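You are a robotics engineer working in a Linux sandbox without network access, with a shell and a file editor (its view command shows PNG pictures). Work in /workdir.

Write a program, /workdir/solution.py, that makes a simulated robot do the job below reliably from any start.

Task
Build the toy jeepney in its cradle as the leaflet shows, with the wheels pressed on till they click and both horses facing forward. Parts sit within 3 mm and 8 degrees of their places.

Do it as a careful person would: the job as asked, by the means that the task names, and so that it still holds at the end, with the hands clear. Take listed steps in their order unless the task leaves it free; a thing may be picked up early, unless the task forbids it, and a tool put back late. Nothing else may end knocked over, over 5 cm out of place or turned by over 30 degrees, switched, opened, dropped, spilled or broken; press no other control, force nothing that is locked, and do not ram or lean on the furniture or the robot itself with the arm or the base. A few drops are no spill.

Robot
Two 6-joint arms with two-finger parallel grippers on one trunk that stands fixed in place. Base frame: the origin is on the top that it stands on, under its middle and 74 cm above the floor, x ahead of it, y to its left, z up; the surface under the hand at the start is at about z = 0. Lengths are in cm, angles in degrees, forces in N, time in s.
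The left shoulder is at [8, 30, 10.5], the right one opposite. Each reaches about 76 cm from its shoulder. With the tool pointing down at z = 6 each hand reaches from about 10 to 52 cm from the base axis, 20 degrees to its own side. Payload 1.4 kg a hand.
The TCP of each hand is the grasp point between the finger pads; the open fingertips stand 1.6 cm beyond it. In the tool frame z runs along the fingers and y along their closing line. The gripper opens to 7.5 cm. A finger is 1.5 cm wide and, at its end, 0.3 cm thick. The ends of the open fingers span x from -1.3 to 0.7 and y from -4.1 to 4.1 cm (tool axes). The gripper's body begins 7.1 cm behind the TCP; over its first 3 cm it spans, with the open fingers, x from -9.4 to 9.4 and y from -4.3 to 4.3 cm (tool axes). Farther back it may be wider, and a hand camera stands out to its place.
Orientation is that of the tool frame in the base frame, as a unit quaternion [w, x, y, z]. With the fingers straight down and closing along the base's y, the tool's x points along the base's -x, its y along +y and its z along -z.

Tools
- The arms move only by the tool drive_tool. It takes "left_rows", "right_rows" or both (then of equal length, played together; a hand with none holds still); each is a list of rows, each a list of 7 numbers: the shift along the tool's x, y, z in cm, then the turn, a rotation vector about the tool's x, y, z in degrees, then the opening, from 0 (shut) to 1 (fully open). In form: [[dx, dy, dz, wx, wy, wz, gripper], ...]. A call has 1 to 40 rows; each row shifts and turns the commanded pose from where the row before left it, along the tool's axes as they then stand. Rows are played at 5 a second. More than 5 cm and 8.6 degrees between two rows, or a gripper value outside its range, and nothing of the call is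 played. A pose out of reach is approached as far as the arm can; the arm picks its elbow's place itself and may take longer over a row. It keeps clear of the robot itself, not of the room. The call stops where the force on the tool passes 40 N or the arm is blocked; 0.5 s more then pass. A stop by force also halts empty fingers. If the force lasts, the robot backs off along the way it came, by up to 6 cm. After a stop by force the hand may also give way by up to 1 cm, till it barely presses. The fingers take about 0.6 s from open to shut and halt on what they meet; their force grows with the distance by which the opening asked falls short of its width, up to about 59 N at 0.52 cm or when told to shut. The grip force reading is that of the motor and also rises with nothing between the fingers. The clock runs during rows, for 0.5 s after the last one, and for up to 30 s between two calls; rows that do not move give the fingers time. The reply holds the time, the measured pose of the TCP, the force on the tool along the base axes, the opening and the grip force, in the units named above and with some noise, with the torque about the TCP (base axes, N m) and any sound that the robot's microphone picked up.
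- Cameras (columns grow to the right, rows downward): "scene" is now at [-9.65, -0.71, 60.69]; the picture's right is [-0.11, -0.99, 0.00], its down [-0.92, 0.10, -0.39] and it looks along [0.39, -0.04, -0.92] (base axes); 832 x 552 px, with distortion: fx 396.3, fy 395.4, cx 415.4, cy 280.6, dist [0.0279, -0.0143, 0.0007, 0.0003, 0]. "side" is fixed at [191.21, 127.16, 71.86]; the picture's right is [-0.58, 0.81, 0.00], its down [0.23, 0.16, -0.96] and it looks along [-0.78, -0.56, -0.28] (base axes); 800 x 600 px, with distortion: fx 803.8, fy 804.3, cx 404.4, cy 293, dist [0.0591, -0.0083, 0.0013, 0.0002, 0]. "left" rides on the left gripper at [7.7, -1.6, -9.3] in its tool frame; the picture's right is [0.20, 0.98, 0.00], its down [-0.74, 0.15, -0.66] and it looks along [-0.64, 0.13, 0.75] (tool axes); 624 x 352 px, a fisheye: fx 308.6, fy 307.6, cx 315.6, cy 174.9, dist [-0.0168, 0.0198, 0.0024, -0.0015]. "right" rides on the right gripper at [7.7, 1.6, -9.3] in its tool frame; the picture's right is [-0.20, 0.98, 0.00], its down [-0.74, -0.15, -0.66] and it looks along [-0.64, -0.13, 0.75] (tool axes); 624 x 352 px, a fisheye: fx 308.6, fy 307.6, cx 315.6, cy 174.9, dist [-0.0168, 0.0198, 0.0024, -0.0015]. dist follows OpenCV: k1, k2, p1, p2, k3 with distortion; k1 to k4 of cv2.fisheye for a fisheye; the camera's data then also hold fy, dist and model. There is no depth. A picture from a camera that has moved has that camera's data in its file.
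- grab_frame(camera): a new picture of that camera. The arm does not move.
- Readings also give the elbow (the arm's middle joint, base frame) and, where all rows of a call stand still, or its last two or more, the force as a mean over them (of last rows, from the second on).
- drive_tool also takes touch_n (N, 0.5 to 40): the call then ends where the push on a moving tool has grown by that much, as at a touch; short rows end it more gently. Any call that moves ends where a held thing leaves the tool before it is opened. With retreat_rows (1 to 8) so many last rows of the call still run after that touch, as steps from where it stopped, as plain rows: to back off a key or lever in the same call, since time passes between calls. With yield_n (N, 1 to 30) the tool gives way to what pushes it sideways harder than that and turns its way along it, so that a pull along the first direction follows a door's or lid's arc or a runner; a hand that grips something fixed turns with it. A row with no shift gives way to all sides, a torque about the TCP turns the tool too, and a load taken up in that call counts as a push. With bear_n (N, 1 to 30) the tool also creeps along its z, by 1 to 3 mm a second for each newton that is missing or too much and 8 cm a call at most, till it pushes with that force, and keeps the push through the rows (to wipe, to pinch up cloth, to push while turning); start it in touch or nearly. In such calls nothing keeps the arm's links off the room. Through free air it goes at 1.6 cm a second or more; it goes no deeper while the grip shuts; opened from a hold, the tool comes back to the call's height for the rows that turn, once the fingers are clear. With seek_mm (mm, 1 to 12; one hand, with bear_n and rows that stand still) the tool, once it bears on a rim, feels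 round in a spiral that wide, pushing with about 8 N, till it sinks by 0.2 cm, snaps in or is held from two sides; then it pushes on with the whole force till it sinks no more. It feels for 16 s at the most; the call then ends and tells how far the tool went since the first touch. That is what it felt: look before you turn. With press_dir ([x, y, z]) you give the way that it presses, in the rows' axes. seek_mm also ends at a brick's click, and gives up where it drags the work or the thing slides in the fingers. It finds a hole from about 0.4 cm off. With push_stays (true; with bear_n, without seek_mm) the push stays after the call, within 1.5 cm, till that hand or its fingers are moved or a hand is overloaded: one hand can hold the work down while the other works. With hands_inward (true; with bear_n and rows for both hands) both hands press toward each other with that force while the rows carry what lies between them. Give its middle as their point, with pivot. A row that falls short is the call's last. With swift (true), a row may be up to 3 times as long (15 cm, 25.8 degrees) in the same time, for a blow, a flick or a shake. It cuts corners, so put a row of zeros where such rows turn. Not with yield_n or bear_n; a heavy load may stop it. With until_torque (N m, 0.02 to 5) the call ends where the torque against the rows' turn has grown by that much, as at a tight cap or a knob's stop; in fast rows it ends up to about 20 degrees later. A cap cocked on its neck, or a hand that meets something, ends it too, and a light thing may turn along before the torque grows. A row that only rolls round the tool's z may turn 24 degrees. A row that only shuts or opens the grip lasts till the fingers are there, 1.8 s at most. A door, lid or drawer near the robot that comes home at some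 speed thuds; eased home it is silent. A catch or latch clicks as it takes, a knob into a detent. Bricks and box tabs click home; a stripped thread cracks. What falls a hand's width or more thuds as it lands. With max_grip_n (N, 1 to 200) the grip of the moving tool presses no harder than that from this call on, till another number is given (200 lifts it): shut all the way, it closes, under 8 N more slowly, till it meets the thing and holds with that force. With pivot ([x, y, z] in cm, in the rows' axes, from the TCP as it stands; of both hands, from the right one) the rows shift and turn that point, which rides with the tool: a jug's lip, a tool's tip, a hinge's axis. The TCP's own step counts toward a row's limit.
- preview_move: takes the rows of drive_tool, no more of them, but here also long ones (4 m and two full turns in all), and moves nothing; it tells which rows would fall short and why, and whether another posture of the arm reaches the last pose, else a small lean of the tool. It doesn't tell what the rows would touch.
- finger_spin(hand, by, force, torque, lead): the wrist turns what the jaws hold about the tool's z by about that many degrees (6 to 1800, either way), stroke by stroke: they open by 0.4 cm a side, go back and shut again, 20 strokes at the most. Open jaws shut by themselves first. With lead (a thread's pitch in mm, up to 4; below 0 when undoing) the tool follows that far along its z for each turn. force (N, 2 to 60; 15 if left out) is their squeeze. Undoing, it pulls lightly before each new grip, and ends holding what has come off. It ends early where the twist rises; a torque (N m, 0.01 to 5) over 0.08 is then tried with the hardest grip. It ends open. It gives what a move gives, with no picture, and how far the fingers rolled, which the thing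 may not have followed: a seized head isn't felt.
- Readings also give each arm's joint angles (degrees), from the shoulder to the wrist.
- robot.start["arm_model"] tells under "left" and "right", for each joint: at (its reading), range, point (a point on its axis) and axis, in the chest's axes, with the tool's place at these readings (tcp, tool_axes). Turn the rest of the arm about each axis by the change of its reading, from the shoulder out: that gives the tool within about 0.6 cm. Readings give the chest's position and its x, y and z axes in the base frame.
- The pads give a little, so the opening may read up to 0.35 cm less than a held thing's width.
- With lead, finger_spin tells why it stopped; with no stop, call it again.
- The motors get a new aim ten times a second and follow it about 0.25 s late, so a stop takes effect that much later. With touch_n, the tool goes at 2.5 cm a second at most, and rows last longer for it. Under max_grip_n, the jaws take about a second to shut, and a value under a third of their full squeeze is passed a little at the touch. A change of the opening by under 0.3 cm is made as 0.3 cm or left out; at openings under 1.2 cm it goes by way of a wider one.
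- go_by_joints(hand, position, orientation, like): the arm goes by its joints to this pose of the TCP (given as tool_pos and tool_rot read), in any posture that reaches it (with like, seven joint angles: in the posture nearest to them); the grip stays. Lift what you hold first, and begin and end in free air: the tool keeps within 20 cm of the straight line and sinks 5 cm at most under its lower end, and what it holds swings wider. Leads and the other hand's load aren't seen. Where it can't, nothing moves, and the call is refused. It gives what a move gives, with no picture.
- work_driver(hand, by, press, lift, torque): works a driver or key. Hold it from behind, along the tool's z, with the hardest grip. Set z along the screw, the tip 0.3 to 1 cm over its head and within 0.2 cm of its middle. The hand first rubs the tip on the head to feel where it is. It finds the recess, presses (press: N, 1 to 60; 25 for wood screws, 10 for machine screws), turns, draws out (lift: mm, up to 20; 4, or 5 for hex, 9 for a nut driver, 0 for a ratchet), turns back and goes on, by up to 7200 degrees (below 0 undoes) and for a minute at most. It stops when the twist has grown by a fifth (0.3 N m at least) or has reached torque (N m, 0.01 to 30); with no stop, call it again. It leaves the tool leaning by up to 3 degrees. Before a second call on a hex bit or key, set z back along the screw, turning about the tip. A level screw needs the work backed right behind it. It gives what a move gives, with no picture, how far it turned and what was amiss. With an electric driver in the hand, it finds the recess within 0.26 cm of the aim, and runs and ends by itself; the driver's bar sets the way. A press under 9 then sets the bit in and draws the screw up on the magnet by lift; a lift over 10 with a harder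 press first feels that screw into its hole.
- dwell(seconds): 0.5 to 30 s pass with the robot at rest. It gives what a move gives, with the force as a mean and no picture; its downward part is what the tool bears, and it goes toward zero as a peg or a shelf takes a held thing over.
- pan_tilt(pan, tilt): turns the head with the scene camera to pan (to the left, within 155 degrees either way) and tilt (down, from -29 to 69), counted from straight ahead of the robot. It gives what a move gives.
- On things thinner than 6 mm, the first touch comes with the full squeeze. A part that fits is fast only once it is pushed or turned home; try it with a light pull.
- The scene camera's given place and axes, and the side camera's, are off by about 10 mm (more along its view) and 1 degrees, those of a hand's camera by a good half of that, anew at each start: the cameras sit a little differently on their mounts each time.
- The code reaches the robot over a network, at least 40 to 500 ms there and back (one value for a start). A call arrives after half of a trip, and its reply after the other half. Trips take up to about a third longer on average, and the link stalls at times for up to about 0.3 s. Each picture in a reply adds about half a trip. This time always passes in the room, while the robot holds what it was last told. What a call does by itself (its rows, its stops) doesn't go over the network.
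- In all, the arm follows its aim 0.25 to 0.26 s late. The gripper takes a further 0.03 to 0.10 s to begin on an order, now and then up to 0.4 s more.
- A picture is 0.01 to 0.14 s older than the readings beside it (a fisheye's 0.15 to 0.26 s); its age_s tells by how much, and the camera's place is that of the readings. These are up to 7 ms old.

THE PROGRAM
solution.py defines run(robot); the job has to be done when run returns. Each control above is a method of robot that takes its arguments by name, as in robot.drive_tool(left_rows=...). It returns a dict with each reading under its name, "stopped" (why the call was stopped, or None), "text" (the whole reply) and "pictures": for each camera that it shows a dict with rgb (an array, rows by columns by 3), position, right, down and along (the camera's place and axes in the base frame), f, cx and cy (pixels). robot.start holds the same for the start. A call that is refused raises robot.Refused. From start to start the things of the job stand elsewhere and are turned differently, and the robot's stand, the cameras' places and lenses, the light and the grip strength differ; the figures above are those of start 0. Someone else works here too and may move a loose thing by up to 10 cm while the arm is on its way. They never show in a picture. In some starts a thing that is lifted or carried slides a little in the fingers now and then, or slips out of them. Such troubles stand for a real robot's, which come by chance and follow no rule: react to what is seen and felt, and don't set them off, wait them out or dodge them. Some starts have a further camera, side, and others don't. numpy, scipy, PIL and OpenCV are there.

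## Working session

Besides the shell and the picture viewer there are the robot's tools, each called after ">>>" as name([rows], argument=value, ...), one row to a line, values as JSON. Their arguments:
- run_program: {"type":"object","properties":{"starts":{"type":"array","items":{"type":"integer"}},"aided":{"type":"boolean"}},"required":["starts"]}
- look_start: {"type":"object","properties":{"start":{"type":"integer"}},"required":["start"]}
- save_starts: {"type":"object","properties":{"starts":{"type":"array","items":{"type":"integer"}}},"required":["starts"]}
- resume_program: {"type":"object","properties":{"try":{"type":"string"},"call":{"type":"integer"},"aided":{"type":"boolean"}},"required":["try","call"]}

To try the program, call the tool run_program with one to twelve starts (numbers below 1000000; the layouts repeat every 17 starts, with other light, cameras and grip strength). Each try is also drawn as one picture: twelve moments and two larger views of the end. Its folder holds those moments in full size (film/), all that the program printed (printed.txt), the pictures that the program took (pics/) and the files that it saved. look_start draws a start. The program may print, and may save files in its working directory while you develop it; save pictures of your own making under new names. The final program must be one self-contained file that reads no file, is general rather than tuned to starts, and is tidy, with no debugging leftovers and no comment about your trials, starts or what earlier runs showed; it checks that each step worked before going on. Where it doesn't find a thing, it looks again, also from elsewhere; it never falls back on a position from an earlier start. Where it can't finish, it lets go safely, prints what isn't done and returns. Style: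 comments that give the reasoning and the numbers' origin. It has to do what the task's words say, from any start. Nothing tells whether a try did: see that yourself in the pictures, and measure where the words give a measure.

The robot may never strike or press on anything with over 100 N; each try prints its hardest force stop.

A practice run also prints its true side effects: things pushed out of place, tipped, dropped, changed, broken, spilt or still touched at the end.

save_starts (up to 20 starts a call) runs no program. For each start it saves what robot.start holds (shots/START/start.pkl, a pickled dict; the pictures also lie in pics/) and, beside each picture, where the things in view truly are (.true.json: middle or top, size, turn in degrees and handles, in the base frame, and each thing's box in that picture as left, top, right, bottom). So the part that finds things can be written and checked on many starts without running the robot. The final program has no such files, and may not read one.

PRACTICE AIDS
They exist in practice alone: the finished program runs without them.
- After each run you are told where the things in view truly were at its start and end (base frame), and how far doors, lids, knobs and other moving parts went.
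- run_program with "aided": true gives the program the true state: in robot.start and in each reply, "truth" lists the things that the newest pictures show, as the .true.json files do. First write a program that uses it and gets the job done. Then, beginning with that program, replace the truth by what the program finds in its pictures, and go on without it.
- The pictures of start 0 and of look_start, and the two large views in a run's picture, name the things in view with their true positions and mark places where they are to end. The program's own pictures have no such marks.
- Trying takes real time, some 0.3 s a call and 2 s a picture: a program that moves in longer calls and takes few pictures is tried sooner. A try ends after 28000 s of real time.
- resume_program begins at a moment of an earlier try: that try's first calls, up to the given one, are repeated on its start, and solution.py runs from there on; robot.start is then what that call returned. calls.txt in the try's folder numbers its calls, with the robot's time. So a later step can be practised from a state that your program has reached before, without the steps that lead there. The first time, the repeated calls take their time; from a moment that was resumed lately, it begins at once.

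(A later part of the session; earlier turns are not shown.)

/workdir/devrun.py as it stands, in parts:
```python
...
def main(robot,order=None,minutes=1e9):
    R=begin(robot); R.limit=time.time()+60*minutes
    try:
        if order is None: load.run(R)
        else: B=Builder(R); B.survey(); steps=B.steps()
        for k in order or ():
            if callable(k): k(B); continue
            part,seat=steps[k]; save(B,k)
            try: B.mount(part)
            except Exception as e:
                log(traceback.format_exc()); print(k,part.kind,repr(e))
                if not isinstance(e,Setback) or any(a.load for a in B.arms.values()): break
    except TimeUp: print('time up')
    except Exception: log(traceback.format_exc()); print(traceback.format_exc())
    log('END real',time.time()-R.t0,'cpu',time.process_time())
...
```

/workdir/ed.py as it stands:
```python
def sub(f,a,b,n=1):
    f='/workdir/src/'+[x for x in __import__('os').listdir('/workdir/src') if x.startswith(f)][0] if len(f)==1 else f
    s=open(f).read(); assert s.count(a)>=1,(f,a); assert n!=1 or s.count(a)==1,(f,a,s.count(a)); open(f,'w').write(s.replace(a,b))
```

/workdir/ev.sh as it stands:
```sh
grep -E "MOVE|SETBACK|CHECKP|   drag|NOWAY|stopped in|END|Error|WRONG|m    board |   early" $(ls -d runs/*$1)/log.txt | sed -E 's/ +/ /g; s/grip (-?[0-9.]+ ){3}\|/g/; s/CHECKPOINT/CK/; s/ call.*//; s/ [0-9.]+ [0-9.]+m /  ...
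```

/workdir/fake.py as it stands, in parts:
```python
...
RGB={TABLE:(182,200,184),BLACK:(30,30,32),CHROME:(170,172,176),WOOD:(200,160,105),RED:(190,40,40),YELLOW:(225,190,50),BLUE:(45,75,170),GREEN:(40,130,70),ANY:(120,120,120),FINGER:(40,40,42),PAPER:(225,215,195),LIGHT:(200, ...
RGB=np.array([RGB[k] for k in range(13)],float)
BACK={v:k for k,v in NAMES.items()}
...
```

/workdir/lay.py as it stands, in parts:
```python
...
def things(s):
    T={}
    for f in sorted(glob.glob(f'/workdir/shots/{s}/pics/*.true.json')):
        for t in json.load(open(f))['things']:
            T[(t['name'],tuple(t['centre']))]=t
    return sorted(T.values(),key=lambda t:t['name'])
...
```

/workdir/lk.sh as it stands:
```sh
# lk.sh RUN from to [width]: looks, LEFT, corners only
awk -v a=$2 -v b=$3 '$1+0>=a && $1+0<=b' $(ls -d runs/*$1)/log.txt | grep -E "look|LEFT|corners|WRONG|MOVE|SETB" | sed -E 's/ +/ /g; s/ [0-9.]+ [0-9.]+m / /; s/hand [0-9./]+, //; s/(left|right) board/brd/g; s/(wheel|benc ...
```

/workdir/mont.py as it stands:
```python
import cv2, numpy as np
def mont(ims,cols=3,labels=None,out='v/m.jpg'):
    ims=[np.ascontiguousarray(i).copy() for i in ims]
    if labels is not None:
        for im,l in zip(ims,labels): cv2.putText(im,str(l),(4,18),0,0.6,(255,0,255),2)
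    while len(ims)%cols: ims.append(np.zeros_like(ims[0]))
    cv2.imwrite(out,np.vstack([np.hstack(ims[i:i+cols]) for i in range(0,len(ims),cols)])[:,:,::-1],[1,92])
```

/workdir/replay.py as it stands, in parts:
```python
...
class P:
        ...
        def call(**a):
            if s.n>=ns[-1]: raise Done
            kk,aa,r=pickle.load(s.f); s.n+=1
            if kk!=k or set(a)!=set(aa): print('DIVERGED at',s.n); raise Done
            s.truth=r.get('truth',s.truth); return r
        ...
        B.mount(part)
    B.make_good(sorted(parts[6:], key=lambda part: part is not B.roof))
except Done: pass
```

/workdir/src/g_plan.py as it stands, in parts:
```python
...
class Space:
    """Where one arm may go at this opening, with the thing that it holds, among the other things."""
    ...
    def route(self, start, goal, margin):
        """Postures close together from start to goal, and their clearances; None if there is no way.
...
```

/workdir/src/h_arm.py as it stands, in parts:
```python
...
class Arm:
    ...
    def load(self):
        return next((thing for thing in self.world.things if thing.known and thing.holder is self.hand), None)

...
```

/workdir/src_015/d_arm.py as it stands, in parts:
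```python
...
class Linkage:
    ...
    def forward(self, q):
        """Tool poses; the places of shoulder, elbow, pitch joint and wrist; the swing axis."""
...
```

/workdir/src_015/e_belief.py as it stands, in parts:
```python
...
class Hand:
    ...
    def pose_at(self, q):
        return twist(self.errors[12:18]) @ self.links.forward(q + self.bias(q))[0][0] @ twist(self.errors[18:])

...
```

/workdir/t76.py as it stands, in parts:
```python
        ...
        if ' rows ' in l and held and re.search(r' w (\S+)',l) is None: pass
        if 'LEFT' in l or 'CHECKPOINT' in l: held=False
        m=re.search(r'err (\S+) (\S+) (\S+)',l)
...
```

View /workdir/v/m.jpg

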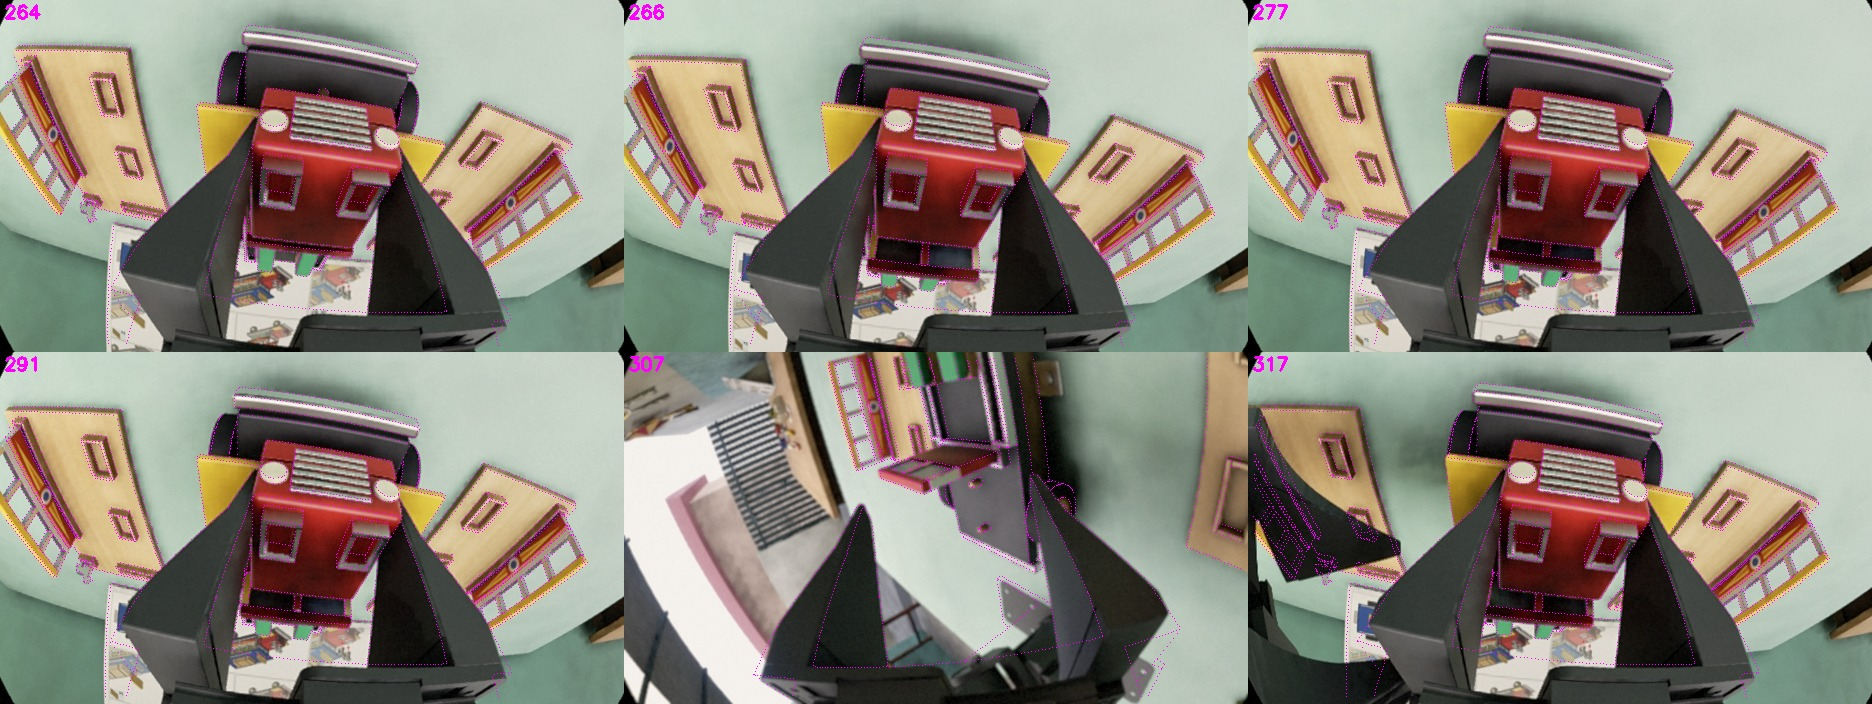

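```bash
cd /workdir; export OMP_NUM_THREADS=1 OPENBLAS_NUM_THREADS=1; grep -n "CREAM\|DECAL\|Setback\|main(" fake.py | cut -c1-260; sed -i 's/if not isinstance(e,Setback) or any/if not isinstance(e,(Setback,Defeat)) or any/' devrun.py; sed -i 's/B.make_good(sorted(parts\[6:\], key=lambda part: part is not B.roof))/B.make_good(parts[6:])/' replay.py; cat sol_main.py; cat build.py; cat load.py | head -30
```

```text
4:RGB={TABLE:(182,200,184),BLACK:(30,30,32),CHROME:(170,172,176),WOOD:(200,160,105),RED:(190,40,40),YELLOW:(225,190,50),BLUE:(45,75,170),GREEN:(40,130,70),ANY:(120,120,120),FINGER:(40,40,42),PAPER:(225,215,195),LIGHT:(200,200,200),CREAM:(225,190,50)}
126:        try: main(S,eval(o.get('steps','None')))
import sys,os; sys.path.insert(0,'/workdir')
os.environ['OMP_NUM_THREADS']=os.environ['OPENBLAS_NUM_THREADS']='1'
import devrun,load
from devrun import *
cv2.setNumThreads(1)
def run(robot):
    main(robot,None,130)
"""src/*.py -> one self-contained file without the trace lines"""
import glob,re,sys,ast
text=''.join(open(f).read() for f in sorted(glob.glob('/workdir/src/*.py')))
text=re.sub(r'^ *trace\(.*\)\n','',text,flags=re.M); ast.parse(text); assert 'trace("' not in text
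open(sys.argv[1] if len(sys.argv)>1 else '/workdir/solution.py','w').write(text); print(text.count('\n'),'lines; longest',max(map(len,text.split('\n'))))
import glob,pickle,time,os,sys
TR={'print':False,'log':[]}
def trace(what,*a):
    if 'hook' in TR: TR['hook'](what,*a)
for f in sorted(glob.glob('/workdir/'+os.environ.get('SRC','src')+'/*.py')): exec(compile(open(f).read(),f,'exec'))
np.set_printoptions(precision=2,suppress=True,linewidth=170)
from mont import mont
def draw(world,shot,scale=1,crop=None,gam=.8,scene=None):
    if scene is None:
        shot.hand.stand_at(shot.q,shot.width); scene=world.scene(shot.hand)
    im=cv2.resize((255*np.clip(shot.view.image/255.,0,1)**gam).astype(np.uint8),None,fx=scale,fy=scale,interpolation=cv2.INTER_CUBIC)
    for j in range(len(scene)):
        e=Edges(shot.view,[scene[j]]+scene[:j]+scene[j+1:],3/scale,2000)
        q=np.rint((e.pixels+.5)*scale-.5).astype(int); im[q[:,1],q[:,0]]=(255,0,255)
    if crop: x,y,w,h=[int(c*scale) for c in crop]; im=im[y:y+h,x:x+w]
    return im
NAMES={'jeepney chassis':'chassis','jeepney leaflet':'leaflet','toy roof':'roof','toy bonnet':'bonnet','toy bench':'bench','route sign':'sign','parts board':'board','toy wheel':'wheel','side panel':'panel','toy horse':'horse','windscreen':'windscreen'}
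def survey(s):
    start=pickle.load(open(f'/workdir/shots/{s%17}/start.pkl','rb'))
    _,L=pickle.load(open(sorted(glob.glob(f'/workdir/runs/00[678]_start{s}/log.pkl'))[-1],'rb'))
    tr={}
    for h,r,g in L:
        for t in g['truth']: tr[NAMES.get(t['name']),tuple(t['centre'])]=t
    W=World(start); shots=[]
    for h,r,g in L:
        H=W.hands[h]; shots.append(Shot(H,H.links.inverse(quaternion_pose(r,h))[0][0],r[h+'_width'],View(g['pictures'][h])))
    return W,shots,tr
def true_world(s):
    """World with true poses"""
    import lay
```

```bash
cd /workdir; export OMP_NUM_THREADS=1 OPENBLAS_NUM_THREADS=1; sed -i 's/CREAM:(225,190,50)}/CREAM:(225,190,50),DECAL:(215,110,45),GLINT:(170,172,176),BARE:(182,200,184)}/' fake.py; sed -n 118,135p fake.py | cut -c1-250; (timeout 570 python fake.py 10 12 > /tmp/f1.txt 2>&1 & timeout 570 python fake.py 6 11 slip=0.003 move=0.003 > /tmp/f2.txt 2>&1; wait); cut -c1-400 /tmp/f1.txt | tail -12; cut -c1-400 /tmp/f2.txt | tail -12
```

```text
        return {'text':'taken','truth':s.truth(),'pictures':{camera:dict(s.start['pictures'][camera],rgb=im.clip(0,255).astype(np.uint8))}}
    def report(s):
        bad=[k for k,h,L,w in s.seats if not h.kind.endswith('board') and not any(t.holder is h and t.kind==k and np.abs(t.local-L)[:3,3].max()<.1 and (k in LOOK_ALIKE_TURNED and k!='panel' and k!='windscreen' or np.abs(t.local-L).max()<.1) for t in 
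        return 'OK' if not bad else 'MISSING '+','.join(bad)
if __name__=='__main__':
    o=dict(a.split('=') for a in sys.argv[1:] if '=' in a)
    for k in [int(a) for a in sys.argv[1:] if '=' not in a]:
        d=f'/tmp/fk/{k}'; os.system(f'rm -rf {d}; mkdir -p {d}'); os.chdir(d); S=Sim(k%17,k//17,float(o.get('slip',0)),float(o.get('move',0))); t0=time.time()
        try: main(S,eval(o.get('steps','None')))
        except Exception: traceback.print_exc()
        import resource
        print(k,S.report(),f'{time.time()-t0:.0f}s robot {S.t:.0f}s rss {resource.getrusage(0).ru_maxrss//1024}MB',' | '.join(S.events)[:600],flush=True)
    shots.append(self.left.shoot())
                 ~~~~~~~~~~~~~~~^^
  File "/workdir/src/h_arm.py", line 170, in shoot
    reply = self.robot.grab_frame(camera=self.name)
  File "/workdir/devrun.py", line 13, in call
    r=getattr(s.r,k)(**a); s.n+=1; s.note(r); pickle.dump((k,a,r),s.f); s.f.flush(); return r
  File "/workdir/fake.py", line 116, in grab_frame
    d,who,col,n=cast(sc,part); sh=np.where(who<0,1,.68+.32*np.abs(n@Rm.T@unit(np.array([.35,.2,.9])))); out.append(RGB[col]*sh[:,None])
                                                                                                                   ~~~^^^^^
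IndexError: index 13 is out of bounds for axis 0 with size 13

12 MISSING wheel,wheel,bench,panel,horse,wheel,wheel,bench,panel,horse,windscreen,bonnet,roof,sign 1s robot 7s rss 192MB 
    shots.append(self.left.shoot())
                 ~~~~~~~~~~~~~~~^^
  File "/workdir/src/h_arm.py", line 170, in shoot
    reply = self.robot.grab_frame(camera=self.name)
  File "/workdir/devrun.py", line 13, in call
    r=getattr(s.r,k)(**a); s.n+=1; s.note(r); pickle.dump((k,a,r),s.f); s.f.flush(); return r
  File "/workdir/fake.py", line 116, in grab_frame
    d,who,col,n=cast(sc,part); sh=np.where(who<0,1,.68+.32*np.abs(n@Rm.T@unit(np.array([.35,.2,.9])))); out.append(RGB[col]*sh[:,None])
                                                                                                                   ~~~^^^^^
IndexError: index 13 is out of bounds for axis 0 with size 13

11 MISSING wheel,wheel,bench,panel,horse,wheel,wheel,bench,panel,horse,windscreen,bonnet,roof,sign 1s robot 8s rss 187MB 
```

```bash
cd /workdir; export OMP_NUM_THREADS=1 OPENBLAS_NUM_THREADS=1; sed -i 's/range(13)/range(16)/' fake.py; grep -n "RGB=" fake.py | cut -c1-60,250-; (timeout 575 python fake.py 10 12 > /tmp/f1.txt 2>&1 & timeout 575 python fake.py 6 11 slip=0.003 move=0.003 > /tmp/f2.txt 2>&1; wait); cut -c1-400 /tmp/f1.txt | tail -8; cut -c1-400 /tmp/f2.txt | tail -8
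```

```text
4:RGB={TABLE:(182,200,184),BLACK:(30,30,32),CHROME:(170,172,,DECAL:(215,110,45),GLINT:(170,172,176),BARE:(182,200,184)}
5:RGB=np.array([RGB[k] for k in range(16)],float)
The jeepney is built.
10 OK 249s robot 520s rss 318MB 195:LIMIT -1.00
The jeepney is built.
12 OK 227s robot 508s rss 333MB 244:HIT windscreen -0.3
Stopped, as there is no way to bring the sign to its place. Not in place: sign, horse, horse.
6 MISSING horse,horse,sign 282s robot 555s rss 332MB 221:HIT leaflet -0.9 | 223:HIT bench -0.6 | 328:moved sign | 417:slip sign (0, 0, 0)
The jeepney is built.
11 OK 212s robot 499s rss 332MB 258:moved sign
```

```bash
cd /workdir; ev(){ grep -E "MOVE|SETBACK|CHECKP|   drag|NOWAY|stopped in|END|Error|WRONG|m    board |   early" /tmp/fk/$1/log.txt | sed -E 's/ +/ /g; s/grip (-?[0-9.]+ ){3}\|/g/; s/CHECKPOINT/CK/; s/ call.*//; s/ [0-9.]+ [0-9.]+m / /; s/ g [-0-9. ]*skew/ sk/; s/ sk -?0 -?0 -?0//; s/MOVE //; s/SETBACK/!/; s/ cost//; s/ left / L /; s/ right / R /; s/ to / >/' | awk '/^CK/{printf "[%s]",$2; next}{printf "%s;", substr($0,1,70)}END{print ""}'; }; ev 6; awk '$1+0>=208 && $1+0<=226' /tmp/fk/6/log.txt | cut -c1-170; awk '$1+0>=408' /tmp/fk/6/log.txt | cut -c1-170 | tail -30; awk '$1+0>=192 && $1+0<=196' /tmp/fk/10/log.txt | cut -c1-170;  awk '$1+0>=241 && $1+0<=245' /tmp/fk/12/log.txt | cut -c1-170
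```

```text
[0] 23 wheel L 0.5 >chassis;[1] 42 wheel L 1.2 >chassis;[2] 61 wheel L 0.5 >chassis;[3] 80 wheel L 0.9 >chassis;[4] 99 bench L 1.2 >chassis;[5] 116 bench L 10.8 sk -4 0 -3 >table; 137 bench L 0.5 >chassis;[6] 159 windscreen L 0.8 >chassis; 166 board 0.34 ;[7] 176 bonnet L 1.4 >chassis;[8] 195 early sign 0.75 1.29; 195 early horse 0.00 0.00; 195 early horse 0.35 0.35; 195 panel L 0.2 >chassis;[9] 215 panel L 0.4 >chassis;[10] 239 roof L 0.8 >chassis;[11] 259 sign L 3.9 >roof; 261 ! the sign is not where it was; 265 sign L 6.3 sk 10 0 28 >roof; 283 ! a part slipped out of the fingers; 295 ! there is no way >bring the sign to its place; 321 ! there is no way >bring the sign to its place; 347 ! there is no way >bring the sign to its place;END real 281.7784345149994 cpu 271.608993772;
 208  295.8   2.7m l rows 7  lag -0.01 0.02 0.01 | -0.1 -0.1 -0.1 F 0 0 0 w 0.66  
 208  295.8   2.7m   peck 0.47 -0.12 0.66 | -0.2 -2.9 -0.1 aim 0.00 0.00 0.00 in hand 0.78 0.01 5.86 | 0.0 -170.0 0.1
 209  298.3   2.7m l rows 9  lag 0.05 0.02 0.04 | -0.0 -0.1 -0.2 F 0 0 0 w 0.66  
 209  298.3   2.7m   seated -0.25 0.01 0.29 | 0.1 -0.0 -0.1 in hand 0.78 0.01 5.86 | 0.0 -170.0 0.1
 210  299.8   2.7m l rows 4  lag 0.01 -0.04 0.10 | 0.0 -0.0 -0.1 F 0 0 2 w 0.66  
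 210  299.8   2.7m   seated -0.04 0.06 0.02 | -0.0 -0.1 0.1 in hand 0.78 0.01 5.86 | 0.0 -170.0 0.1
 211  302.1   2.7m l rows 8  lag -0.02 0.02 0.04 | -0.2 -0.1 0.1 F 0 0 0 w 1.46  
 212  302.1   2.7m   look hand 1.01/0.1/739, bench 1.00/0.3/548, chassis 0.55/0.9/292, bench 1.03/0.5/181, wheel 0.83/0.5/121, wheel 1.04/0.2/108, windscreen 1.02/0.1/70,
 212  302.1   2.7m   LEFT panel 0.04 -0.08 -0.02 | -1.0 -0.6 -0.2
 212  302.1   2.7m    corners -0.26 -0.29 0.16 0.13 -0.14 -0.09 -0.02 | 0.47 0.48 0.55 0.55 0.07 0.14 0.04 | 0.00 -0.03
 213  307.9   2.7m l rows 23  lag -0.04 0.01 0.07 | 0.2 -0.0 0.2 F 0 0 0 w 1.46  
 214  312.0   2.7m r rows 17  lag -0.01 -0.01 -0.01 | -0.0 0.1 -0.0 F 0 0 0 w 7.5  
 215  312.0   2.7m   look hand 0.87/0.5/798, chassis 0.72/3.1/580, bonnet 0.83/1.8/397, wheel 0.98/1.9/329, wheel 0.96/0.8/276, bench 0.70/1.6/67, bench 0.86/0.3/170, win
 215  312.0   2.7m   LEFT panel -0.00 -0.03 0.01 | -0.3 -0.1 -0.0
 215  312.0   2.7m    corners 0.01 0.00 0.08 0.07 -0.05 -0.01 -0.01 | 0.13 0.13 0.15 0.15 0.04 0.04 0.03 | -0.01 -0.01
 215  312.0   2.7m MOVE panel left cost 0.4 grip -0.25 0.00 5.87 | 0.0 170.0 0.0 skew 0 0 0 to chassis
 216  316.8   2.7m r rows 18  lag -0.04 -0.02 -0.02 | -0.0 -0.0 0.1 F 0 0 0 w 7.5  
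 217  321.7   2.7m l rows 21  lag -0.02 -0.04 0.00 | 0.0 0.0 -0.0 F 0 0 0 w 1.86  
 218  321.7   2.8m   look hand 1.05/0.0/731, chassis 0.87/0.4/424, bonnet 0.98/0.4/167, wheel 0.91/0.7/147, windscreen 0.85/0.4/110, left board 0.89/0.4/621, panel 0.85/0
 219  323.7   2.8m l rows 4  lag -0.05 0.03 0.02 | -0.1 -0.1 0.1 F 0 0 0 w 1.86  
 220  323.7   2.8m   look hand 1.04/0.0/714, chassis 0.86/0.1/445, wheel 1.00/0.8/192, bonnet 0.91/0.6/159, windscreen 0.85/0.3/68, left board 0.87/0.3/688, panel 0.85/0.
 221  325.9   2.8m l rows 5  lag 0.01 0.00 -0.03 | 0.1 0.0 -0.1 F 0 0 0 w 1.86  
 222  327.0   2.8m l rows 2  lag 0.01 0.00 -0.03 | 0.1 0.0 -0.1 F 0 0 0 w 0.66  
 222  327.0   2.8m   gripped 0.66 of 0.66 off -0.05 0.02 0.05 | -0.2 -0.1 0.2
 223  328.5   2.8m l rows 4  lag -0.00 -0.05 0.02 | 0.0 0.0 -0.0 F 0 0 0 w 0.66  
 224  328.5   2.8m   look hand 1.03/0.0/618, chassis 0.84/0.2/483, wheel 0.99/0.5/211, bonnet 1.00/0.3/163, windscreen 0.94/0.2/51, panel 0.92/0.1/357, left board 0.83/0.
 225  331.3   2.8m l rows 8  lag 0.03 -0.02 0.01 | 0.1 0.1 0.1 F 0 0 0 w 0.66  
 226  331.3   2.8m   look hand 1.03/0.0/617, panel 0.88/0.4/677, bench 0.89/0.8/268, bench 0.87/1.0/251, chassis 0.52/1.0/136, panel 0.90/0.1/352, left board 0.90/0.5/479
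 192  268.3   2.3m   look hand 1.01/0.1/676, chassis 0.75/0.4/277, windscreen 0.89/0.3/258, wheel 0.99/0.8/80, wheel 0.88/0.3/80, bench 1.03/0.1/51, bench 0.90/0.3/48, bo
 192  268.3   2.3m   hover -0.00 0.00 1.13 | 0.1 0.0 -0.1 in hand 0.38 -0.00 3.08 | 0.0 -169.8 -0.0
 193  270.9   2.3m l rows 7  lag 0.04 0.05 -0.04 | 0.3 -0.1 -0.1 F 0 0 0 w 5.46  
 193  270.9   2.3m   peck 0.01 -0.00 0.35 | 0.2 0.0 0.1 aim 0.00 0.00 0.00 in hand 0.38 -0.00 3.08 | 0.0 -169.8 -0.0
 194  272.2   2.3m l rows 3  lag -0.02 -0.03 -0.02 | -0.0 -0.0 -0.2 F 0 0 0 w 5.46  
 194  272.2   2.3m   seated -0.06 0.05 0.04 | -0.3 -0.1 -0.1 in hand 0.38 -0.00 3.08 | 0.0 -169.8 -0.0
 195  273.3   2.3m l rows 2  lag 0.02 0.08 -0.01 | 0.1 0.1 -0.0 F 0 0 0 w 5.46  
 196  274.4   2.3m l rows 2  lag 0.00 0.02 0.02 | 0.1 -0.1 0.0 F 0 0 0 w 5.46  
 196  274.4   2.3m   seated -0.03 0.05 0.17 | -0.0 0.3 0.1 in hand 0.38 -0.00 3.08 | 0.0 -169.8 -0.0
 241  352.2   3.1m   look hand 1.00/0.1/680, chassis 0.90/0.1/270, roof 0.95/0.2/1238, right board 0.93/0.3/511, sign 1.03/0.3/83 || true -9.7 -36.8 1.4 yaw 1 err 0.00 -0
 242  354.4   3.1m l rows 5  lag -0.02 -0.04 0.06 | 0.1 -0.1 0.2 F 0 0 0 w 5.06  
 243  355.5   3.1m l rows 2  lag -0.02 -0.04 0.06 | 0.1 -0.1 0.2 F 0 0 0 w 3.86  
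 243  355.5   3.1m   gripped 3.86 of 3.86 off 0.03 0.07 -0.10 | -0.0 0.1 -0.2
 244  357.0   3.1m l rows 4  lag -0.05 0.04 -0.01 | -0.0 0.0 0.1 F 0 0 0 w 3.86  
 245  357.0   3.1m   look hand 1.02/0.1/580, chassis 0.91/0.1/258, roof 0.98/0.1/1219, right board 0.94/0.2/584 || true -9.7 -36.8 2.9 yaw 1 err 0.00 -0.01 0.01
```

```bash
cd /workdir; grep -n "events" fake.py | cut -c1-330; awk '$2+0>=214 && $2+0<=226' /tmp/fk/6/log.txt | cut -c1-150;  awk '$1+0>=264 && $1+0<=297' /tmp/fk/6/log.txt | sed -E 's/look.*\|\|/look/' | cut -c1-150 | grep -v rows
```

```text
11:        s.cmd={h:quaternion_pose(s.start,h) for h in W.hands}; s.read=dict(s.cmd); s.t=0; s.events=[]; s.F={h:np.zeros(3) for h in W.hands}; s.snapped=set(); s.heard=''
21:    def ev(s,*a): m=' '.join(map(str,a)); s.events.append(f'{s.t:.0f}:'+m); log('   SIM',m)
129:        print(k,S.report(),f'{time.time()-t0:.0f}s robot {S.t:.0f}s rss {resource.getrusage(0).ru_maxrss//1024}MB',' | '.join(S.events)[:600],flush=True)
 155  214.3   1.8m l rows 8  lag -0.01 0.02 0.03 | 0.0 -0.1 0.0 F 0 0 0 w 2.3  
 156  214.3   1.9m   look hand 1.02/0.0/751, chassis 0.69/0.2/452, bench 0.73/0.4/193, wheel 0.88/0.4/115, wheel 0.88/0.3/104, bench 0.75/1.5/157, lef
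 156  214.3   1.9m   LEFT bench 0.07 0.11 -0.09 | 3.2 -0.8 -0.1
 156  214.3   1.9m    corners -0.53 -0.29 -0.17 0.06 0.46 -0.11 -0.01 | 0.42 0.45 0.26 0.27 0.17 0.10 0.03 | 0.06 0.05
 157  220.1   1.9m l rows 23  lag -0.02 -0.02 -0.00 | -0.1 -0.0 0.1 F 0 0 0 w 2.3  
 158  224.2   1.9m r rows 17  lag 0.03 -0.02 0.02 | -0.1 -0.1 -0.1 F 0 0 0 w 7.5  
 159  224.2   1.9m   look hand 0.85/1.8/881, chassis 0.48/3.1/1629, bench 0.90/3.4/498, wheel 0.95/4.0/543, wheel 0.95/1.7/94, bench 0.72/2.8/292 || t
 159  224.2   1.9m   LEFT bench -0.01 0.03 0.01 | 1.0 -0.0 -0.0
 159  224.2   1.9m    corners -0.02 0.05 -0.01 0.07 0.14 -0.01 -0.01 | 0.09 0.10 0.11 0.11 0.08 0.03 0.03 | -0.01 0.02
 159  224.2   1.9m MOVE windscreen left cost 0.8 grip 0.00 -0.21 5.88 | -116.4 -116.4 -20.5 skew 0 0 0 to chassis
 265  394.4   3.3m   look true 12.7 16.2 1.3 yaw 155 err -0.00 0.00 -0.01
 265  394.4   3.3m    read
 265  394.4   3.3m    read
 265  394.4   3.4m MOVE sign left cost 6.3 grip 0.00 0.40 2.51 | 116.4 116.4 -20.5 skew 10 0 28 to roof
 267  397.6   3.4m   look true 12.7 16.2 1.3 yaw 155 err -0.00 -0.00 -0.01
 269  399.4   3.4m   look true 12.7 16.2 1.3 yaw 155 err -0.00 -0.00 -0.01
 271  401.4   3.5m   look true 12.7 16.2 1.3 yaw 155 err -0.00 0.00 -0.01
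 273  404.7   3.5m   gripped 0.66 of 0.66 off -0.05 0.02 0.06 | -0.1 -0.0 0.2
 275  406.4   3.5m   look true 12.5 16.1 2.9 yaw 125 err 0.07 0.10 -0.12
 277  410.6   3.5m   look true -3.8 -0.1 15.9 yaw 180 err -0.04 0.10 -0.09
 279  412.8   3.6m   look true -3.8 -0.1 14.1 yaw 180 err -0.03 0.09 -0.08
 282  416.6   3.6m   hover -0.05 -0.05 1.05 | -0.1 -0.0 -0.2 in hand 0.54 -0.04 2.52 | -116.2 -116.0 20.8
 283  418.9   3.6m    SETBACK a part slipped out of the fingers
 286  426.9   3.6m   look hand 0.95/0.4/844, chassis 0.61/4.2/466, right board 0.84/2.3/761 
 288  429.7   3.6m   look hand 0.99/0.3/767, chassis 0.87/1.2/555, right board 0.89/2.5/547 
 290  431.9   3.7m   look hand 1.04/0.2/841, chassis 0.90/0.9/409, right board 0.91/1.0/704 
 293  443.6   3.7m   look hand 0.93/0.0/757, roof 0.90/0.9/610, bonnet 0.84/0.2/520, chassis 0.75/0.3/260, wheel 0.83/0.5/203, windscreen 0.75/0.1/111
 293  443.6   3.7m   fit sign 36 18 41 1.02/6.0
 295  445.4   3.7m   look true -3.0 3.6 1.3 yaw -94 err 0.05 -0.01 -0.10
 295  445.4   3.7m    read
 295  445.4   3.7m    read
 295  445.4   3.8m    SETBACK there is no way to bring the sign to its place
 297  447.0   3.8m   look sign 1.02/0.2/64, hand 0.97/0.1/792, chassis 0.64/1.0/285, wheel 0.77/0.7/170, left board 0.88/0.4/447 
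 297  447.0   3.9m   fit sign 37 18 41 1.02/5.8
```

```bash
cd /workdir; grep -n -B3 -A3 "HIT" fake.py | cut -c1-420; grep -B2 -A1 "SIM HIT" /tmp/fk/6/log.txt /tmp/fk/12/log.txt | cut -c1-160; sed -n 6,20p fake.py | cut -c1-420
```

```text
94-            if p: c=np.concatenate([c,apply(p.pose,p.shape.skin)[None]],1); rad=np.r_[rad,np.full(len(p.shape.skin),-.25)]
95-            for t in near:
96-                g=gaps(c[0],rad,[(t.shape,t.pose)]).min()
97:                if g<-.2 and s.t>getattr(t,'hit',-9)+8: t.hit=s.t; s.ev('HIT',t.kind,f'{g:.1f}')
98-        if s.move and s.rng.random()<s.move:
99-            c=[t for t in s.W.things if t.holder is None and t.kind in FACES and np.linalg.norm(t.pose[:3,3]-H.pose[:3,3])>20]
100-            if c:
/tmp/fk/6/log.txt- 156  214.3   1.9m    corners -0.53 -0.29 -0.17 0.06 0.46 -0.11 -0.01 | 0.42 0.45 0.26 0.27 0.17 0.10 0.03 | 0.06 0.05
/tmp/fk/6/log.txt- 157  220.1   1.9m l rows 23  lag -0.02 -0.02 -0.00 | -0.1 -0.0 0.1 F 0 0 0 w 2.3  
/tmp/fk/6/log.txt:   SIM HIT leaflet -0.9
/tmp/fk/6/log.txt:   SIM HIT bench -0.6
/tmp/fk/6/log.txt- 158  224.2   1.9m r rows 17  lag 0.03 -0.02 0.02 | -0.1 -0.1 -0.1 F 0 0 0 w 7.5  
--
/tmp/fk/12/log.txt- 165  242.9   2.2m l rows 1  lag -0.02 -0.04 0.01 | -0.1 0.2 -0.0 F 0 0 0 w 5.46  
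/tmp/fk/12/log.txt- 166  242.9   2.3m   look hand 0.99/0.0/617, chassis 0.76/0.1/366, bench 0.94/1.1/235, bench 0.82/0.7/211, bonnet 0.97/0.1/1343, left board 0
/tmp/fk/12/log.txt:   SIM HIT windscreen -0.3
/tmp/fk/12/log.txt- 167  245.5   2.3m l rows 7  lag 0.02 -0.01 -0.00 | 0.2 0.0 0.0 F 0 0 0 w 5.46  
BACK={v:k for k,v in NAMES.items()}
class Sim:
    class Refused(Exception): pass
    def __init__(s,k,seed=0,slip=0,move=0):
        s.start=pickle.load(open(f'/workdir/shots/{k}/start.pkl','rb')); s.W=W=true_world(k); s.rng=g=np.random.default_rng(seed+100*k); s.slip,s.move=slip,move
        s.cmd={h:quaternion_pose(s.start,h) for h in W.hands}; s.read=dict(s.cmd); s.t=0; s.events=[]; s.F={h:np.zeros(3) for h in W.hands}; s.snapped=set(); s.heard=''
        for h,H in W.hands.items():
            H.errors[:18]=g.normal(size=18)*np.sqrt(np.diag(W.belief.cov)[H.slot][:18])*.7; H.q=H.links.inverse(s.cmd[h])[0][0]; H.width=7.5
            H.camera.local=H.camera.local@twist(g.normal(size=6)*spread(.3,.4))
        x,y=np.meshgrid(np.arange(624.),np.arange(352.)); s.px=np.stack([x,y],-1).reshape(-1,2); s.rays={h:H.lens.rays(s.px) for h,H in W.hands.items()}
        by=lambda k:[t for t in W.things if t.kind==k]; C=by('chassis')[0]; s.C=C; s.seats=[]
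        for sd in SIDES:
            s.seats+=[('wheel',C,flat(x,sd*5.05,(1-sd)*np.pi/2,3),np.array([0,sd,0])) for x in AXLES_X]+[('bench',C,shift(5.7,sd*1.95,DECK),UP),('panel',C,shift(4.2,sd*3.54,DECK),UP),('horse',by('bonnet')[0],shift(-1.79,sd*1.6,3.31),UP)]
            b=by('left board' if sd>0 else 'right board')[0]; s.seats+=[(k,b,T,UP) for k,T,_ in board_slots(sd)]+[('horse',b,T@flat(0,0,np.pi/2*(k!='panel')),UP) for k,T,_ in board_slots(sd) if k in('windscreen','sign','panel')]
        s.seats+=[('windscreen',C,shift(-4.41,0,DECK),UP),('bonnet',C,shift(-8.76,0,DECK),UP),('roof',C,shift(3.3,0,10.41),UP),('sign',by('roof')[0],shift(-7.08,0,1.16),UP)]
```

```bash
cd /workdir; export OMP_NUM_THREADS=1 OPENBLAS_NUM_THREADS=1; sed -n 60,93p fake.py | cut -c1-330; cat src/e_belief.py | sed -n 1,184p | grep -n -A48 "^class Hand"
```

```text
                    if getattr(t,'under',None) is not None and tp[2]<t.under[2]: t.local=shift((tp-t.under)*(1,1,0))@t.local; t.under[:2]=tp[:2]
                    elif d<10: t.under=tp+(10-d)*UP
                    else: t.under=None
                    if t.under is not None: T=shift((t.under[2]-tp[2])*UP)@T; (q,),_=H.links.inverse(T)
        H.q=q; s.read[h]=T; want=r[6]*7.5
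        if p and getattr(p,'board',None):
            b,L=p.board; X=p.pose@inv(L)
            if p.pose[2,3]>1.2: p.board=None
            elif np.linalg.norm((X-b.local)[:2,3])>.3: b.local=flat(*X[:2,3],yaw_of(X))
        if p:
            if want>H.width+.1:
                P=p.pose; ns=s.near_seat(p,P)
                if ns and (ns[4]<.3 or p in s.snapped):
                    hh,L=ns[:2]; E=inv(hh.pose@L)@P; p.holder=hh; p.local=L if p.kind=='wheel' and E[1,1]>0 else L@flat(0,0,np.pi*(E[0,0]<0 if p.kind!='wheel' else 1))
                elif apply(P,p.shape.a)[:,2].min()<.4:
                    k=np.abs(P[2,:3]).argmax(); n=P[:3,k]*np.sign(P[2,k]); Rm=rot(np.cross(n,UP))@P[:3,:3]; p.holder=None; p.local=pose(Rm,(*P[:2,3],-(p.shape.a@Rm[2]).min()))
                else: s.drop(p,'LET FALL')
                H.width=want
            elif s.slip and s.rng.random()<s.slip and not getattr(p,'inside',0): s.drop(p,'slip'); H.width=0
        else:
            if want<H.width-.3:
                X=H.pose
                for t in s.W.things:
                    if t.kind in FACES and t.holder not in s.W.hands.values():
                        L=inv(t.pose)@X; d=[min(t.shape.cast(apply(L,PAD+o+(0,sd*H.width/2,0)),-sd*L[None,:3,1])[0][0] for o in np.array([(0,0,0),(.4,0,.4),(-.4,0,.4),(0,0,-.8),(-1,0,-.8)])) for sd in SIDES]
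                        if max(d)<H.width and H.width-sum(d)>want:
                            want=H.width-sum(d); Lc=shift(0,(d[1]-d[0])/2,0)@inv(L)
                            if t.kind!='wheel':
                                k=np.abs(Lc[1,:3]).argmax(); n=Lc[:3,k]*np.sign(Lc[1,k]); a=np.cross(n,[0,1,0]); a=unit(a)*np.arcsin(np.linalg.norm(a)); Lc=shift(PAD)@pose(rot(a))@shift(-PAD)@Lc; want=min((f[1] for f in FACES[t.kind]+EDGES.get(t.kind,[])),key=lambda w:abs(w-want))
                            t.board=(t.holder,t.local) if t.kind=='windscreen' and t.holder is not None and t.holder.kind.endswith('board') else None
                            t.holder=H; t.local=Lc; t.inside=1; t.touch=None; break
            H.width=want
        p=s.held(H); c,rad=arm_balls(H,q[None],H.width); near=[t for t in s.W.things if t is not p]
        if np.abs(r[:6]).max()>1e-3:
126:class Hand:
127-    """Where the fingers truly are, given the joint readings. The errors are those of the joints'
128-    zeros, their sag under gravity, the arm's foot, and a rest that changes with the posture."""
129-    DRIFT = spread(0.08, 0.2)
130-    MASSES = np.array([1.3, 1.0, 0.7, 0.8]) * 0.098     # upper arm, forearm, wrist, hand; N m per cm
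131-
132-    def __init__(self, belief, model):
133-        self.belief, self.links = belief, Linkage(model)
134-        self.slot = belief.enrol(self, 24)
135-        self.errors, self.q, self.width = np.zeros(24), None, None
136-        zero, sag = np.full(6, 2.0 * DEG), np.array([0, 0.1, 0.15, 0.6, 0.6, 0.6]) * DEG
137-        belief.cov[self.slot, self.slot] = np.diag(np.r_[zero, sag, spread(0.2, 0.3), self.DRIFT] ** 2)
138-
139-    def nudge(self, step):
140-        self.errors += step
141-
142-    def stand_at(self, q, width):
143-        if self.q is not None and q is not self.q:
144-            kept = 0.98 * np.exp(-np.linalg.norm(q - self.q) / 0.5)
145-            drift = slice(self.slot.stop - 6, self.slot.stop)
146-            self.errors[18:] *= kept
147-            self.belief.rewrite(drift, kept * np.eye(Belief.SIZE)[drift], np.diag(self.DRIFT ** 2) * (1 - kept ** 2))
148-        self.q, self.width = q, width
149-
150-    def torques(self, q):
151-        T, joints, _ = self.links.forward(q + 1e-4 * np.eye(7, 6, -1))
152-        heights = np.c_[(joints[:, :2, 2] + joints[:, 1:3, 2]) / 2, joints[:, 3, 2], (T @ [1, 0, -9, 1])[:, 2]]
153-        return (heights[0] - heights[1:]) @ self.MASSES * 1e4
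154-
155-    def bias(self, q):
156-        return self.errors[:6] + self.errors[6:12] * self.torques(q)
157-
158-    def pose_at(self, q):
159-        return twist(self.errors[12:18]) @ self.links.forward(q + self.bias(q))[0][0] @ twist(self.errors[18:])
160-
161-    def postures(self, T):
162-        """Joint readings and their room for many true tool poses; good to a few millimetres."""
163-        return self.links.inverse(inv(twist(self.errors[12:18])) @ T, self.bias(self.q))
164-
165-    def posture(self, T):
166-        """The same for one pose, but exact."""
167-        q, T = self.q, inv(twist(self.errors[12:18])) @ T @ inv(twist(self.errors[18:]))
168-        for _ in range(3):
169-            (q,), (room,) = self.links.inverse(T, self.bias(q))
170-        return q, room
171-
172-    @property
173-    def pose(self):
174-        return self.pose_at(self.q)
```

```bash
cd /workdir; export OMP_NUM_THREADS=1 OPENBLAS_NUM_THREADS=1; SRC=src_015 python - <<'EOF'
from load import *
import re
for d in sorted(glob.glob('runs/015_*')):
    k=max(int(re.findall(r'ck_(\d+)',f)[0]) for f in glob.glob(d+'/ck_*.pkl')); B,n=pickle.load(open(f'{d}/ck_{k}.pkl','rb')); s=''
    for h in B.world.hands.values():
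        q=np.array([0,20,80,75,0,0])*DEG; s+=f' {h.name} tip {(h.pose_at(q)-h.links.forward(q)[0][0])[:3,3].round(1)} zeros {(h.errors[:6]/DEG).round(1)}'
    print(d[-3:],s)
EOF
```

```text
100  left tip [ 0.  -0.2  0.2] zeros [-0.1 -0.5 -0.1 -0.9 -0.5 -2.8] right tip [-0.3  0.6  0.1] zeros [ 1.3 -0.1  0.8 -0.2 -0.7  0.8]
101  left tip [-0.9  0.2  0.1] zeros [ 0.1 -0.   0.2  1.2  1.3  1.7] right tip [-0.3 -0.2  0.5] zeros [-0.5 -1.1  0.6 -0.7  0.4 -0.4]
t85  left tip [-1.  -0.4  0.1] zeros [ 0.6 -0.6 -0.1  1.9 -2.  -1.1] right tip [0. 0. 0.] zeros [ 0. -0. -0. -0.  0. -0.]
t87  left tip [-0.5  0.2  0.2] zeros [ 0.6 -0.2 -0.7  0.9 -0.6 -0.7] right tip [0. 0. 0.] zeros [0. 0. 0. 0. 0. 0.]
t88  left tip [-1.1  0.3  0.1] zeros [ 0.2  0.1 -0.1  2.   0.8 -0.1] right tip [-0.6  0.4  0.3] zeros [ 0.4 -0.3 -0.1  0.9  0.8  0.7]
t89  left tip [-0.3 -0.1  0.2] zeros [-0.6  0.1 -0.2 -0.4  1.2 -1.4] right tip [0. 0. 0.] zeros [0. 0. 0. 0. 0. 0.]
t93  left tip [-0.1 -0.4  0.2] zeros [-0.6 -0.3  0.2 -0.9  0.2  0.3] right tip [0. 0. 0.] zeros [0. 0. 0. 0. 0. 0.]
t94  left tip [-0.4 -0.1  0.3] zeros [-1.1  0.2 -0.6  0.4  1.9 -0.1] right tip [-0.9 -0.5  0.1] zeros [-0.9  0.4 -0.4  2.4  0.4 -1.8]
t95  left tip [-0.4 -0.1  0.2] zeros [-0.2 -0.6  0.2  0.2 -0.3  2.4] right tip [-1.2 -0.3 -0.8] zeros [-1.2  0.5  1.1  1.8  1.2  1.1]
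t97  left tip [0.  0.  0.2] zeros [-0.4 -0.5  0.1 -1.   0.6 -1.4] right tip [-0.  -0.2 -0.2] zeros [-0.5  0.  -0.  -0.   1.1 -0.5]
t98  left tip [-0.4  0.4  0.2] zeros [-0.2 -0.   0.1 -0.7  0.   4.7] right tip [-1.4 -0.6 -0.3] zeros [-1.1  0.4  0.7  2.7 -0.1 -0.2]
t99  left tip [-0.9  0.   0.2] zeros [-0.5 -0.4 -0.2  1.8  0.2  1.1] right tip [-1.3 -0.2  0. ] zeros [-0.5  0.2  0.6  2.2 -0.   1.5]
```

```bash
cd /workdir; grep -l "slipped" runs/01[1-5]*/log.txt; grep -h -o -E "heard: [a-z ]+" runs/01[2-5]*/log.txt | sort | uniq -c; grep -c "thud" runs/01[3-5]*/log.txt | grep -v ":0"; python - <<'EOF'
from ed import sub
sub('h', '''        """Goes to a posture by a free way, the slower the nearer it passes things."""
        widest = max(self.width, opening or 0)
        space = Space(self.world, self.hand, widest)
        found = space.route(self.q, goal, 1.2) or space.route(self.q, goal, 0.4)
''', '''        """Goes to a posture by a free way, the slower the nearer it passes things. Until its camera
        has seen the work, an arm may be 1.5 cm off; so the way is to be wider than that if it can."""
        space = Space(self.world, self.hand, max(self.width, opening or 0))
        found = space.route(self.q, goal, 2.5) or space.route(self.q, goal, 1.2) or space.route(self.q, goal, 0.4)
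''')
EOF
export OMP_NUM_THREADS=1 OPENBLAS_NUM_THREADS=1; (timeout 575 python fake.py 6 8 > /tmp/f1.txt 2>&1 & timeout 575 python fake.py 3 15 move=0.003 > /tmp/f2.txt 2>&1; wait); cut -c1-400 /tmp/f1.txt | tail -8; cut -c1-400 /tmp/f2.txt | tail -8
```

```text
runs/014_start71/log.txt
runs/015_start89/log.txt
      1 heard: pop
    135 heard: snap
      3 heard: snap stops so far
      2 heard: thud
      1 heard: thud stopped in row 
runs/014_start77/log.txt:1
runs/015_start89/log.txt:1
runs/015_start98/log.txt:1
The jeepney is built.
6 OK 225s robot 442s rss 334MB 
The jeepney is built.
8 OK 233s robot 483s rss 334MB 272:LIMIT -1.00
The jeepney is built.
3 OK 335s robot 653s rss 333MB 153:moved roof | 227:HIT bench -0.7 | 275:HIT bench -0.9
```

```bash
cd /workdir; grep -B3 -A1 "SIM HIT" /tmp/fk/3/log.txt | sed -E 's/look.*\|\|/look/' | cut -c1-160; grep -B2 -A2 "LIMIT" /tmp/fk/8/log.txt | sed -E 's/look.*\|\|/look/' | cut -c1-160; grep -B3 -A6 "slipped" runs/014_start71/log.txt runs/015_start89/log.txt -h | sed -E 's/look.*\|\|/look/' | cut -c1-160; tail -3 /tmp/fk/15/log.txt | cut -c1-150
```

```text
 151  225.1   2.4m l rows 4  lag 0.02 0.04 0.01 | 0.1 -0.1 0.1 F 0 0 0 w 0.0  
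 152  225.1   2.4m   look true 6.8 27.1 1.1 yaw -19 err 0.00 0.01 0.00
 153  226.7   2.4m l rows 2  lag 0.00 0.03 0.03 | 0.1 0.0 0.3 F 0 0 0 w 0.0  
   SIM HIT bench -0.7
 154  232.4   2.4m l rows 25  lag -0.01 -0.08 0.01 | 0.1 0.1 0.2 F 0 0 0 w 0.0  
--
 182  272.5   3.1m   look true 1.3 44.7 1.1 yaw 210 err 0.04 0.02 -0.00
 183  274.5   3.1m l rows 4  lag -0.00 0.04 -0.03 | -0.2 -0.0 0.1 F 0 0 0 w 0.0  
 184  274.5   3.1m   look true 1.3 44.7 1.1 yaw 210 err 0.04 0.02 -0.00
   SIM HIT bench -0.9
 185  280.7   3.1m l rows 25  lag 0.00 0.00 0.01 | 0.2 0.2 -0.1 F 0 0 0 w 0.0  
 195  268.8   2.4m    early horse 2.35 3.76
 195  268.8   2.5m MOVE horse left cost 9.4 grip -0.41 0.00 2.78 | 173.9 0.0 46.6 skew 0 0 0 to right board
   SIM LIMIT -1.00
 196  273.6   2.5m l rows 18  lag -0.00 -0.03 -0.01 | -0.1 -0.1 0.0 F 0 0 0 w 1.78  
 197  273.6   2.5m   look true 10.5 20.1 2.6 yaw 91 err -0.03 0.01 0.01
 298  645.9  50.7m l rows 4  lag -0.18 -0.02 -0.08 | -0.4 -0.1 -0.6 F -6 -1 -2 w 1.52  
 299  645.9  50.8m   look true 0.6 36.2 2.2 yaw 213 err 0.38 -0.20 -0.10
 300  649.1  51.0m l rows 17  lag 0.00 0.00 0.00 | 0.0 0.0 0.0 F 0 0 0 w 0.0 stopped in row 6 (left hand): the held thing left the tool; the commanded pose is n
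 300  649.1  51.0m    SETBACK a part slipped out of the fingers
 301  653.0  51.1m l rows 15  lag -0.11 0.04 -0.11 | -0.1 -0.0 -0.3 F -3 1 -3 w 7.51  
 302  653.0  51.2m   look hand 0.83/0.1/816, chassis 0.62/1.2/428, wheel 0.43/0.7/93, left board 0.76/1.3/418, sign 0.87/1.6/117 
 302  653.0  51.2m   fit bench 58 42 -41 0.46/3.9
 303  660.3  51.5m l rows 27  lag 0.13 -0.11 0.06 | -0.1 0.0 0.3 F 3 1 1 w 7.51  
 304  660.3  51.5m   look hand 0.78/0.2/816, chassis 0.78/1.1/181, bonnet 0.94/0.4/51 
 304  660.3  51.5m   fit bench 58 42 -41 0.87/12.6
--
 525 1026.3  66.8m l rows 4  lag 0.01 0.14 0.16 | -0.3 0.4 -0.2 F -4 2 -2 w 3.94  
 526 1026.3  66.9m   look true 3.4 -0.1 13.4 yaw -1 err -0.04 0.04 -0.07
 527 1031.3  67.1m l rows 14  lag 0.00 0.00 0.00 | 0.0 0.0 0.0 F -1 -1 0 w 0.0 stopped in row 13 (left hand): the held thing left the tool; the commanded pose i
 527 1031.3  67.1m    SETBACK a part slipped out of the fingers
 528 1032.3  67.1m l rows 2  lag 0.06 -0.16 0.02 | 0.2 -0.0 0.2 F -1 -2 -1 w 0.0  
 529 1034.2  67.2m l rows 6  lag 0.03 0.08 0.06 | -0.3 0.3 -0.4 F -2 -1 -2 w 7.48  
 530 1034.2  67.2m   look hand 0.83/0.2/866, chassis! 0.31/0.9/211 
 530 1034.2  67.3m   fit roof 21 43 -0 0.81/18.9
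 531 1039.2  67.5m l rows 13  lag -0.05 0.05 0.07 | -0.1 -0.2 -0.4 F -1 -1 -2 w 7.48  
 532 1039.2  67.5m   look true -31.0 0.9 1.5 yaw 44 err -0.10 -0.33 -0.13
 335  504.0   4.0m   fit sign 21 34 126 0.99/8.1
 335  504.0   4.0m    read
 336  508.2   4.0m l rows 15  lag -0.01 -0.00 0.01 | 0.1 -0.1 -0.1 F 0 0 0 w 7.5  
```

```bash
cd /workdir; cat > fev.sh <<'EOF'
grep -E "MOVE|SETBACK|CHECKP|   drag|NOWAY|stopped in|END|Error|WRONG|m    board |SIM" /tmp/fk/$1/log.txt | sed -E 's/ +/ /g; s/grip (-?[0-9.]+ ){3}\|/g/; s/CHECKPOINT/CK/; s/ call.*//; s/ [0-9.]+ [0-9.]+m / /; s/ g [-0-9. ]*skew/ sk/; s/ sk -?0 -?0 -?0//; s/MOVE //; s/SETBACK/!/; s/ cost//; s/ left / L /; s/ right / R /; s/ to / >/' | awk '/^CK/{printf "[%s]",$2; next}{printf "%s;", substr($0,1,70)}END{print ""}'
EOF
bash fev.sh 15
```

```text
 SIM HIT leaflet -1.3;[0] 24 wheel L 0.5 >chassis;[1] 45 wheel L 1.7 >chassis; SIM moved sign;[2] 64 wheel L 0.5 >chassis;[3] 88 wheel L 0.9 >chassis;[4] 112 bench L 0.6 >chassis;[5] 130 bench L 10.1 sk -10 -0 -17 >chassis; 140 ! the fingers did not close on the bench; 140 bench L 12.3 sk -13 0 -15 >table; 150 ! the fingers did not close on the bench; 150 bench L 11.5 sk 6 0 -5 >table; 171 bench L 0.6 >chassis; SIM moved roof;[6] 190 windscreen L 1.5 >chassis; 196 board 1.09 ;[7] 209 bonnet L 12.1 sk 15 -0 13 >table; 230 bonnet L 0.8 >chassis;[8] 248 panel L 0.1 >chassis;[9] 265 panel L 0.5 >chassis;[10] 289 roof R 5.5 >table; 311 roof L 0.5 >chassis;NOWAY L [135.06 1.94 74.21 78.78 -0.14 0.03] [-85.02 28.66 76.08 69.24;NOWAY L [135.06 1.94 74.21 78.78 -0.14 0.03] [-85.02 28.66 76.08 69.24; SIM moved sign;NOWAY L [-82.72 29.53 80.66 62.81 19.77 -81.35] [-20.86 9.16 82.41 65.;NOWAY L [-82.72 29.53 80.66 62.81 19.77 -81.35] [-20.86 9.16 82.41 65.;[11] 331 sign L 1.4 >roof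; 333 ! the sign is not where it was;
```

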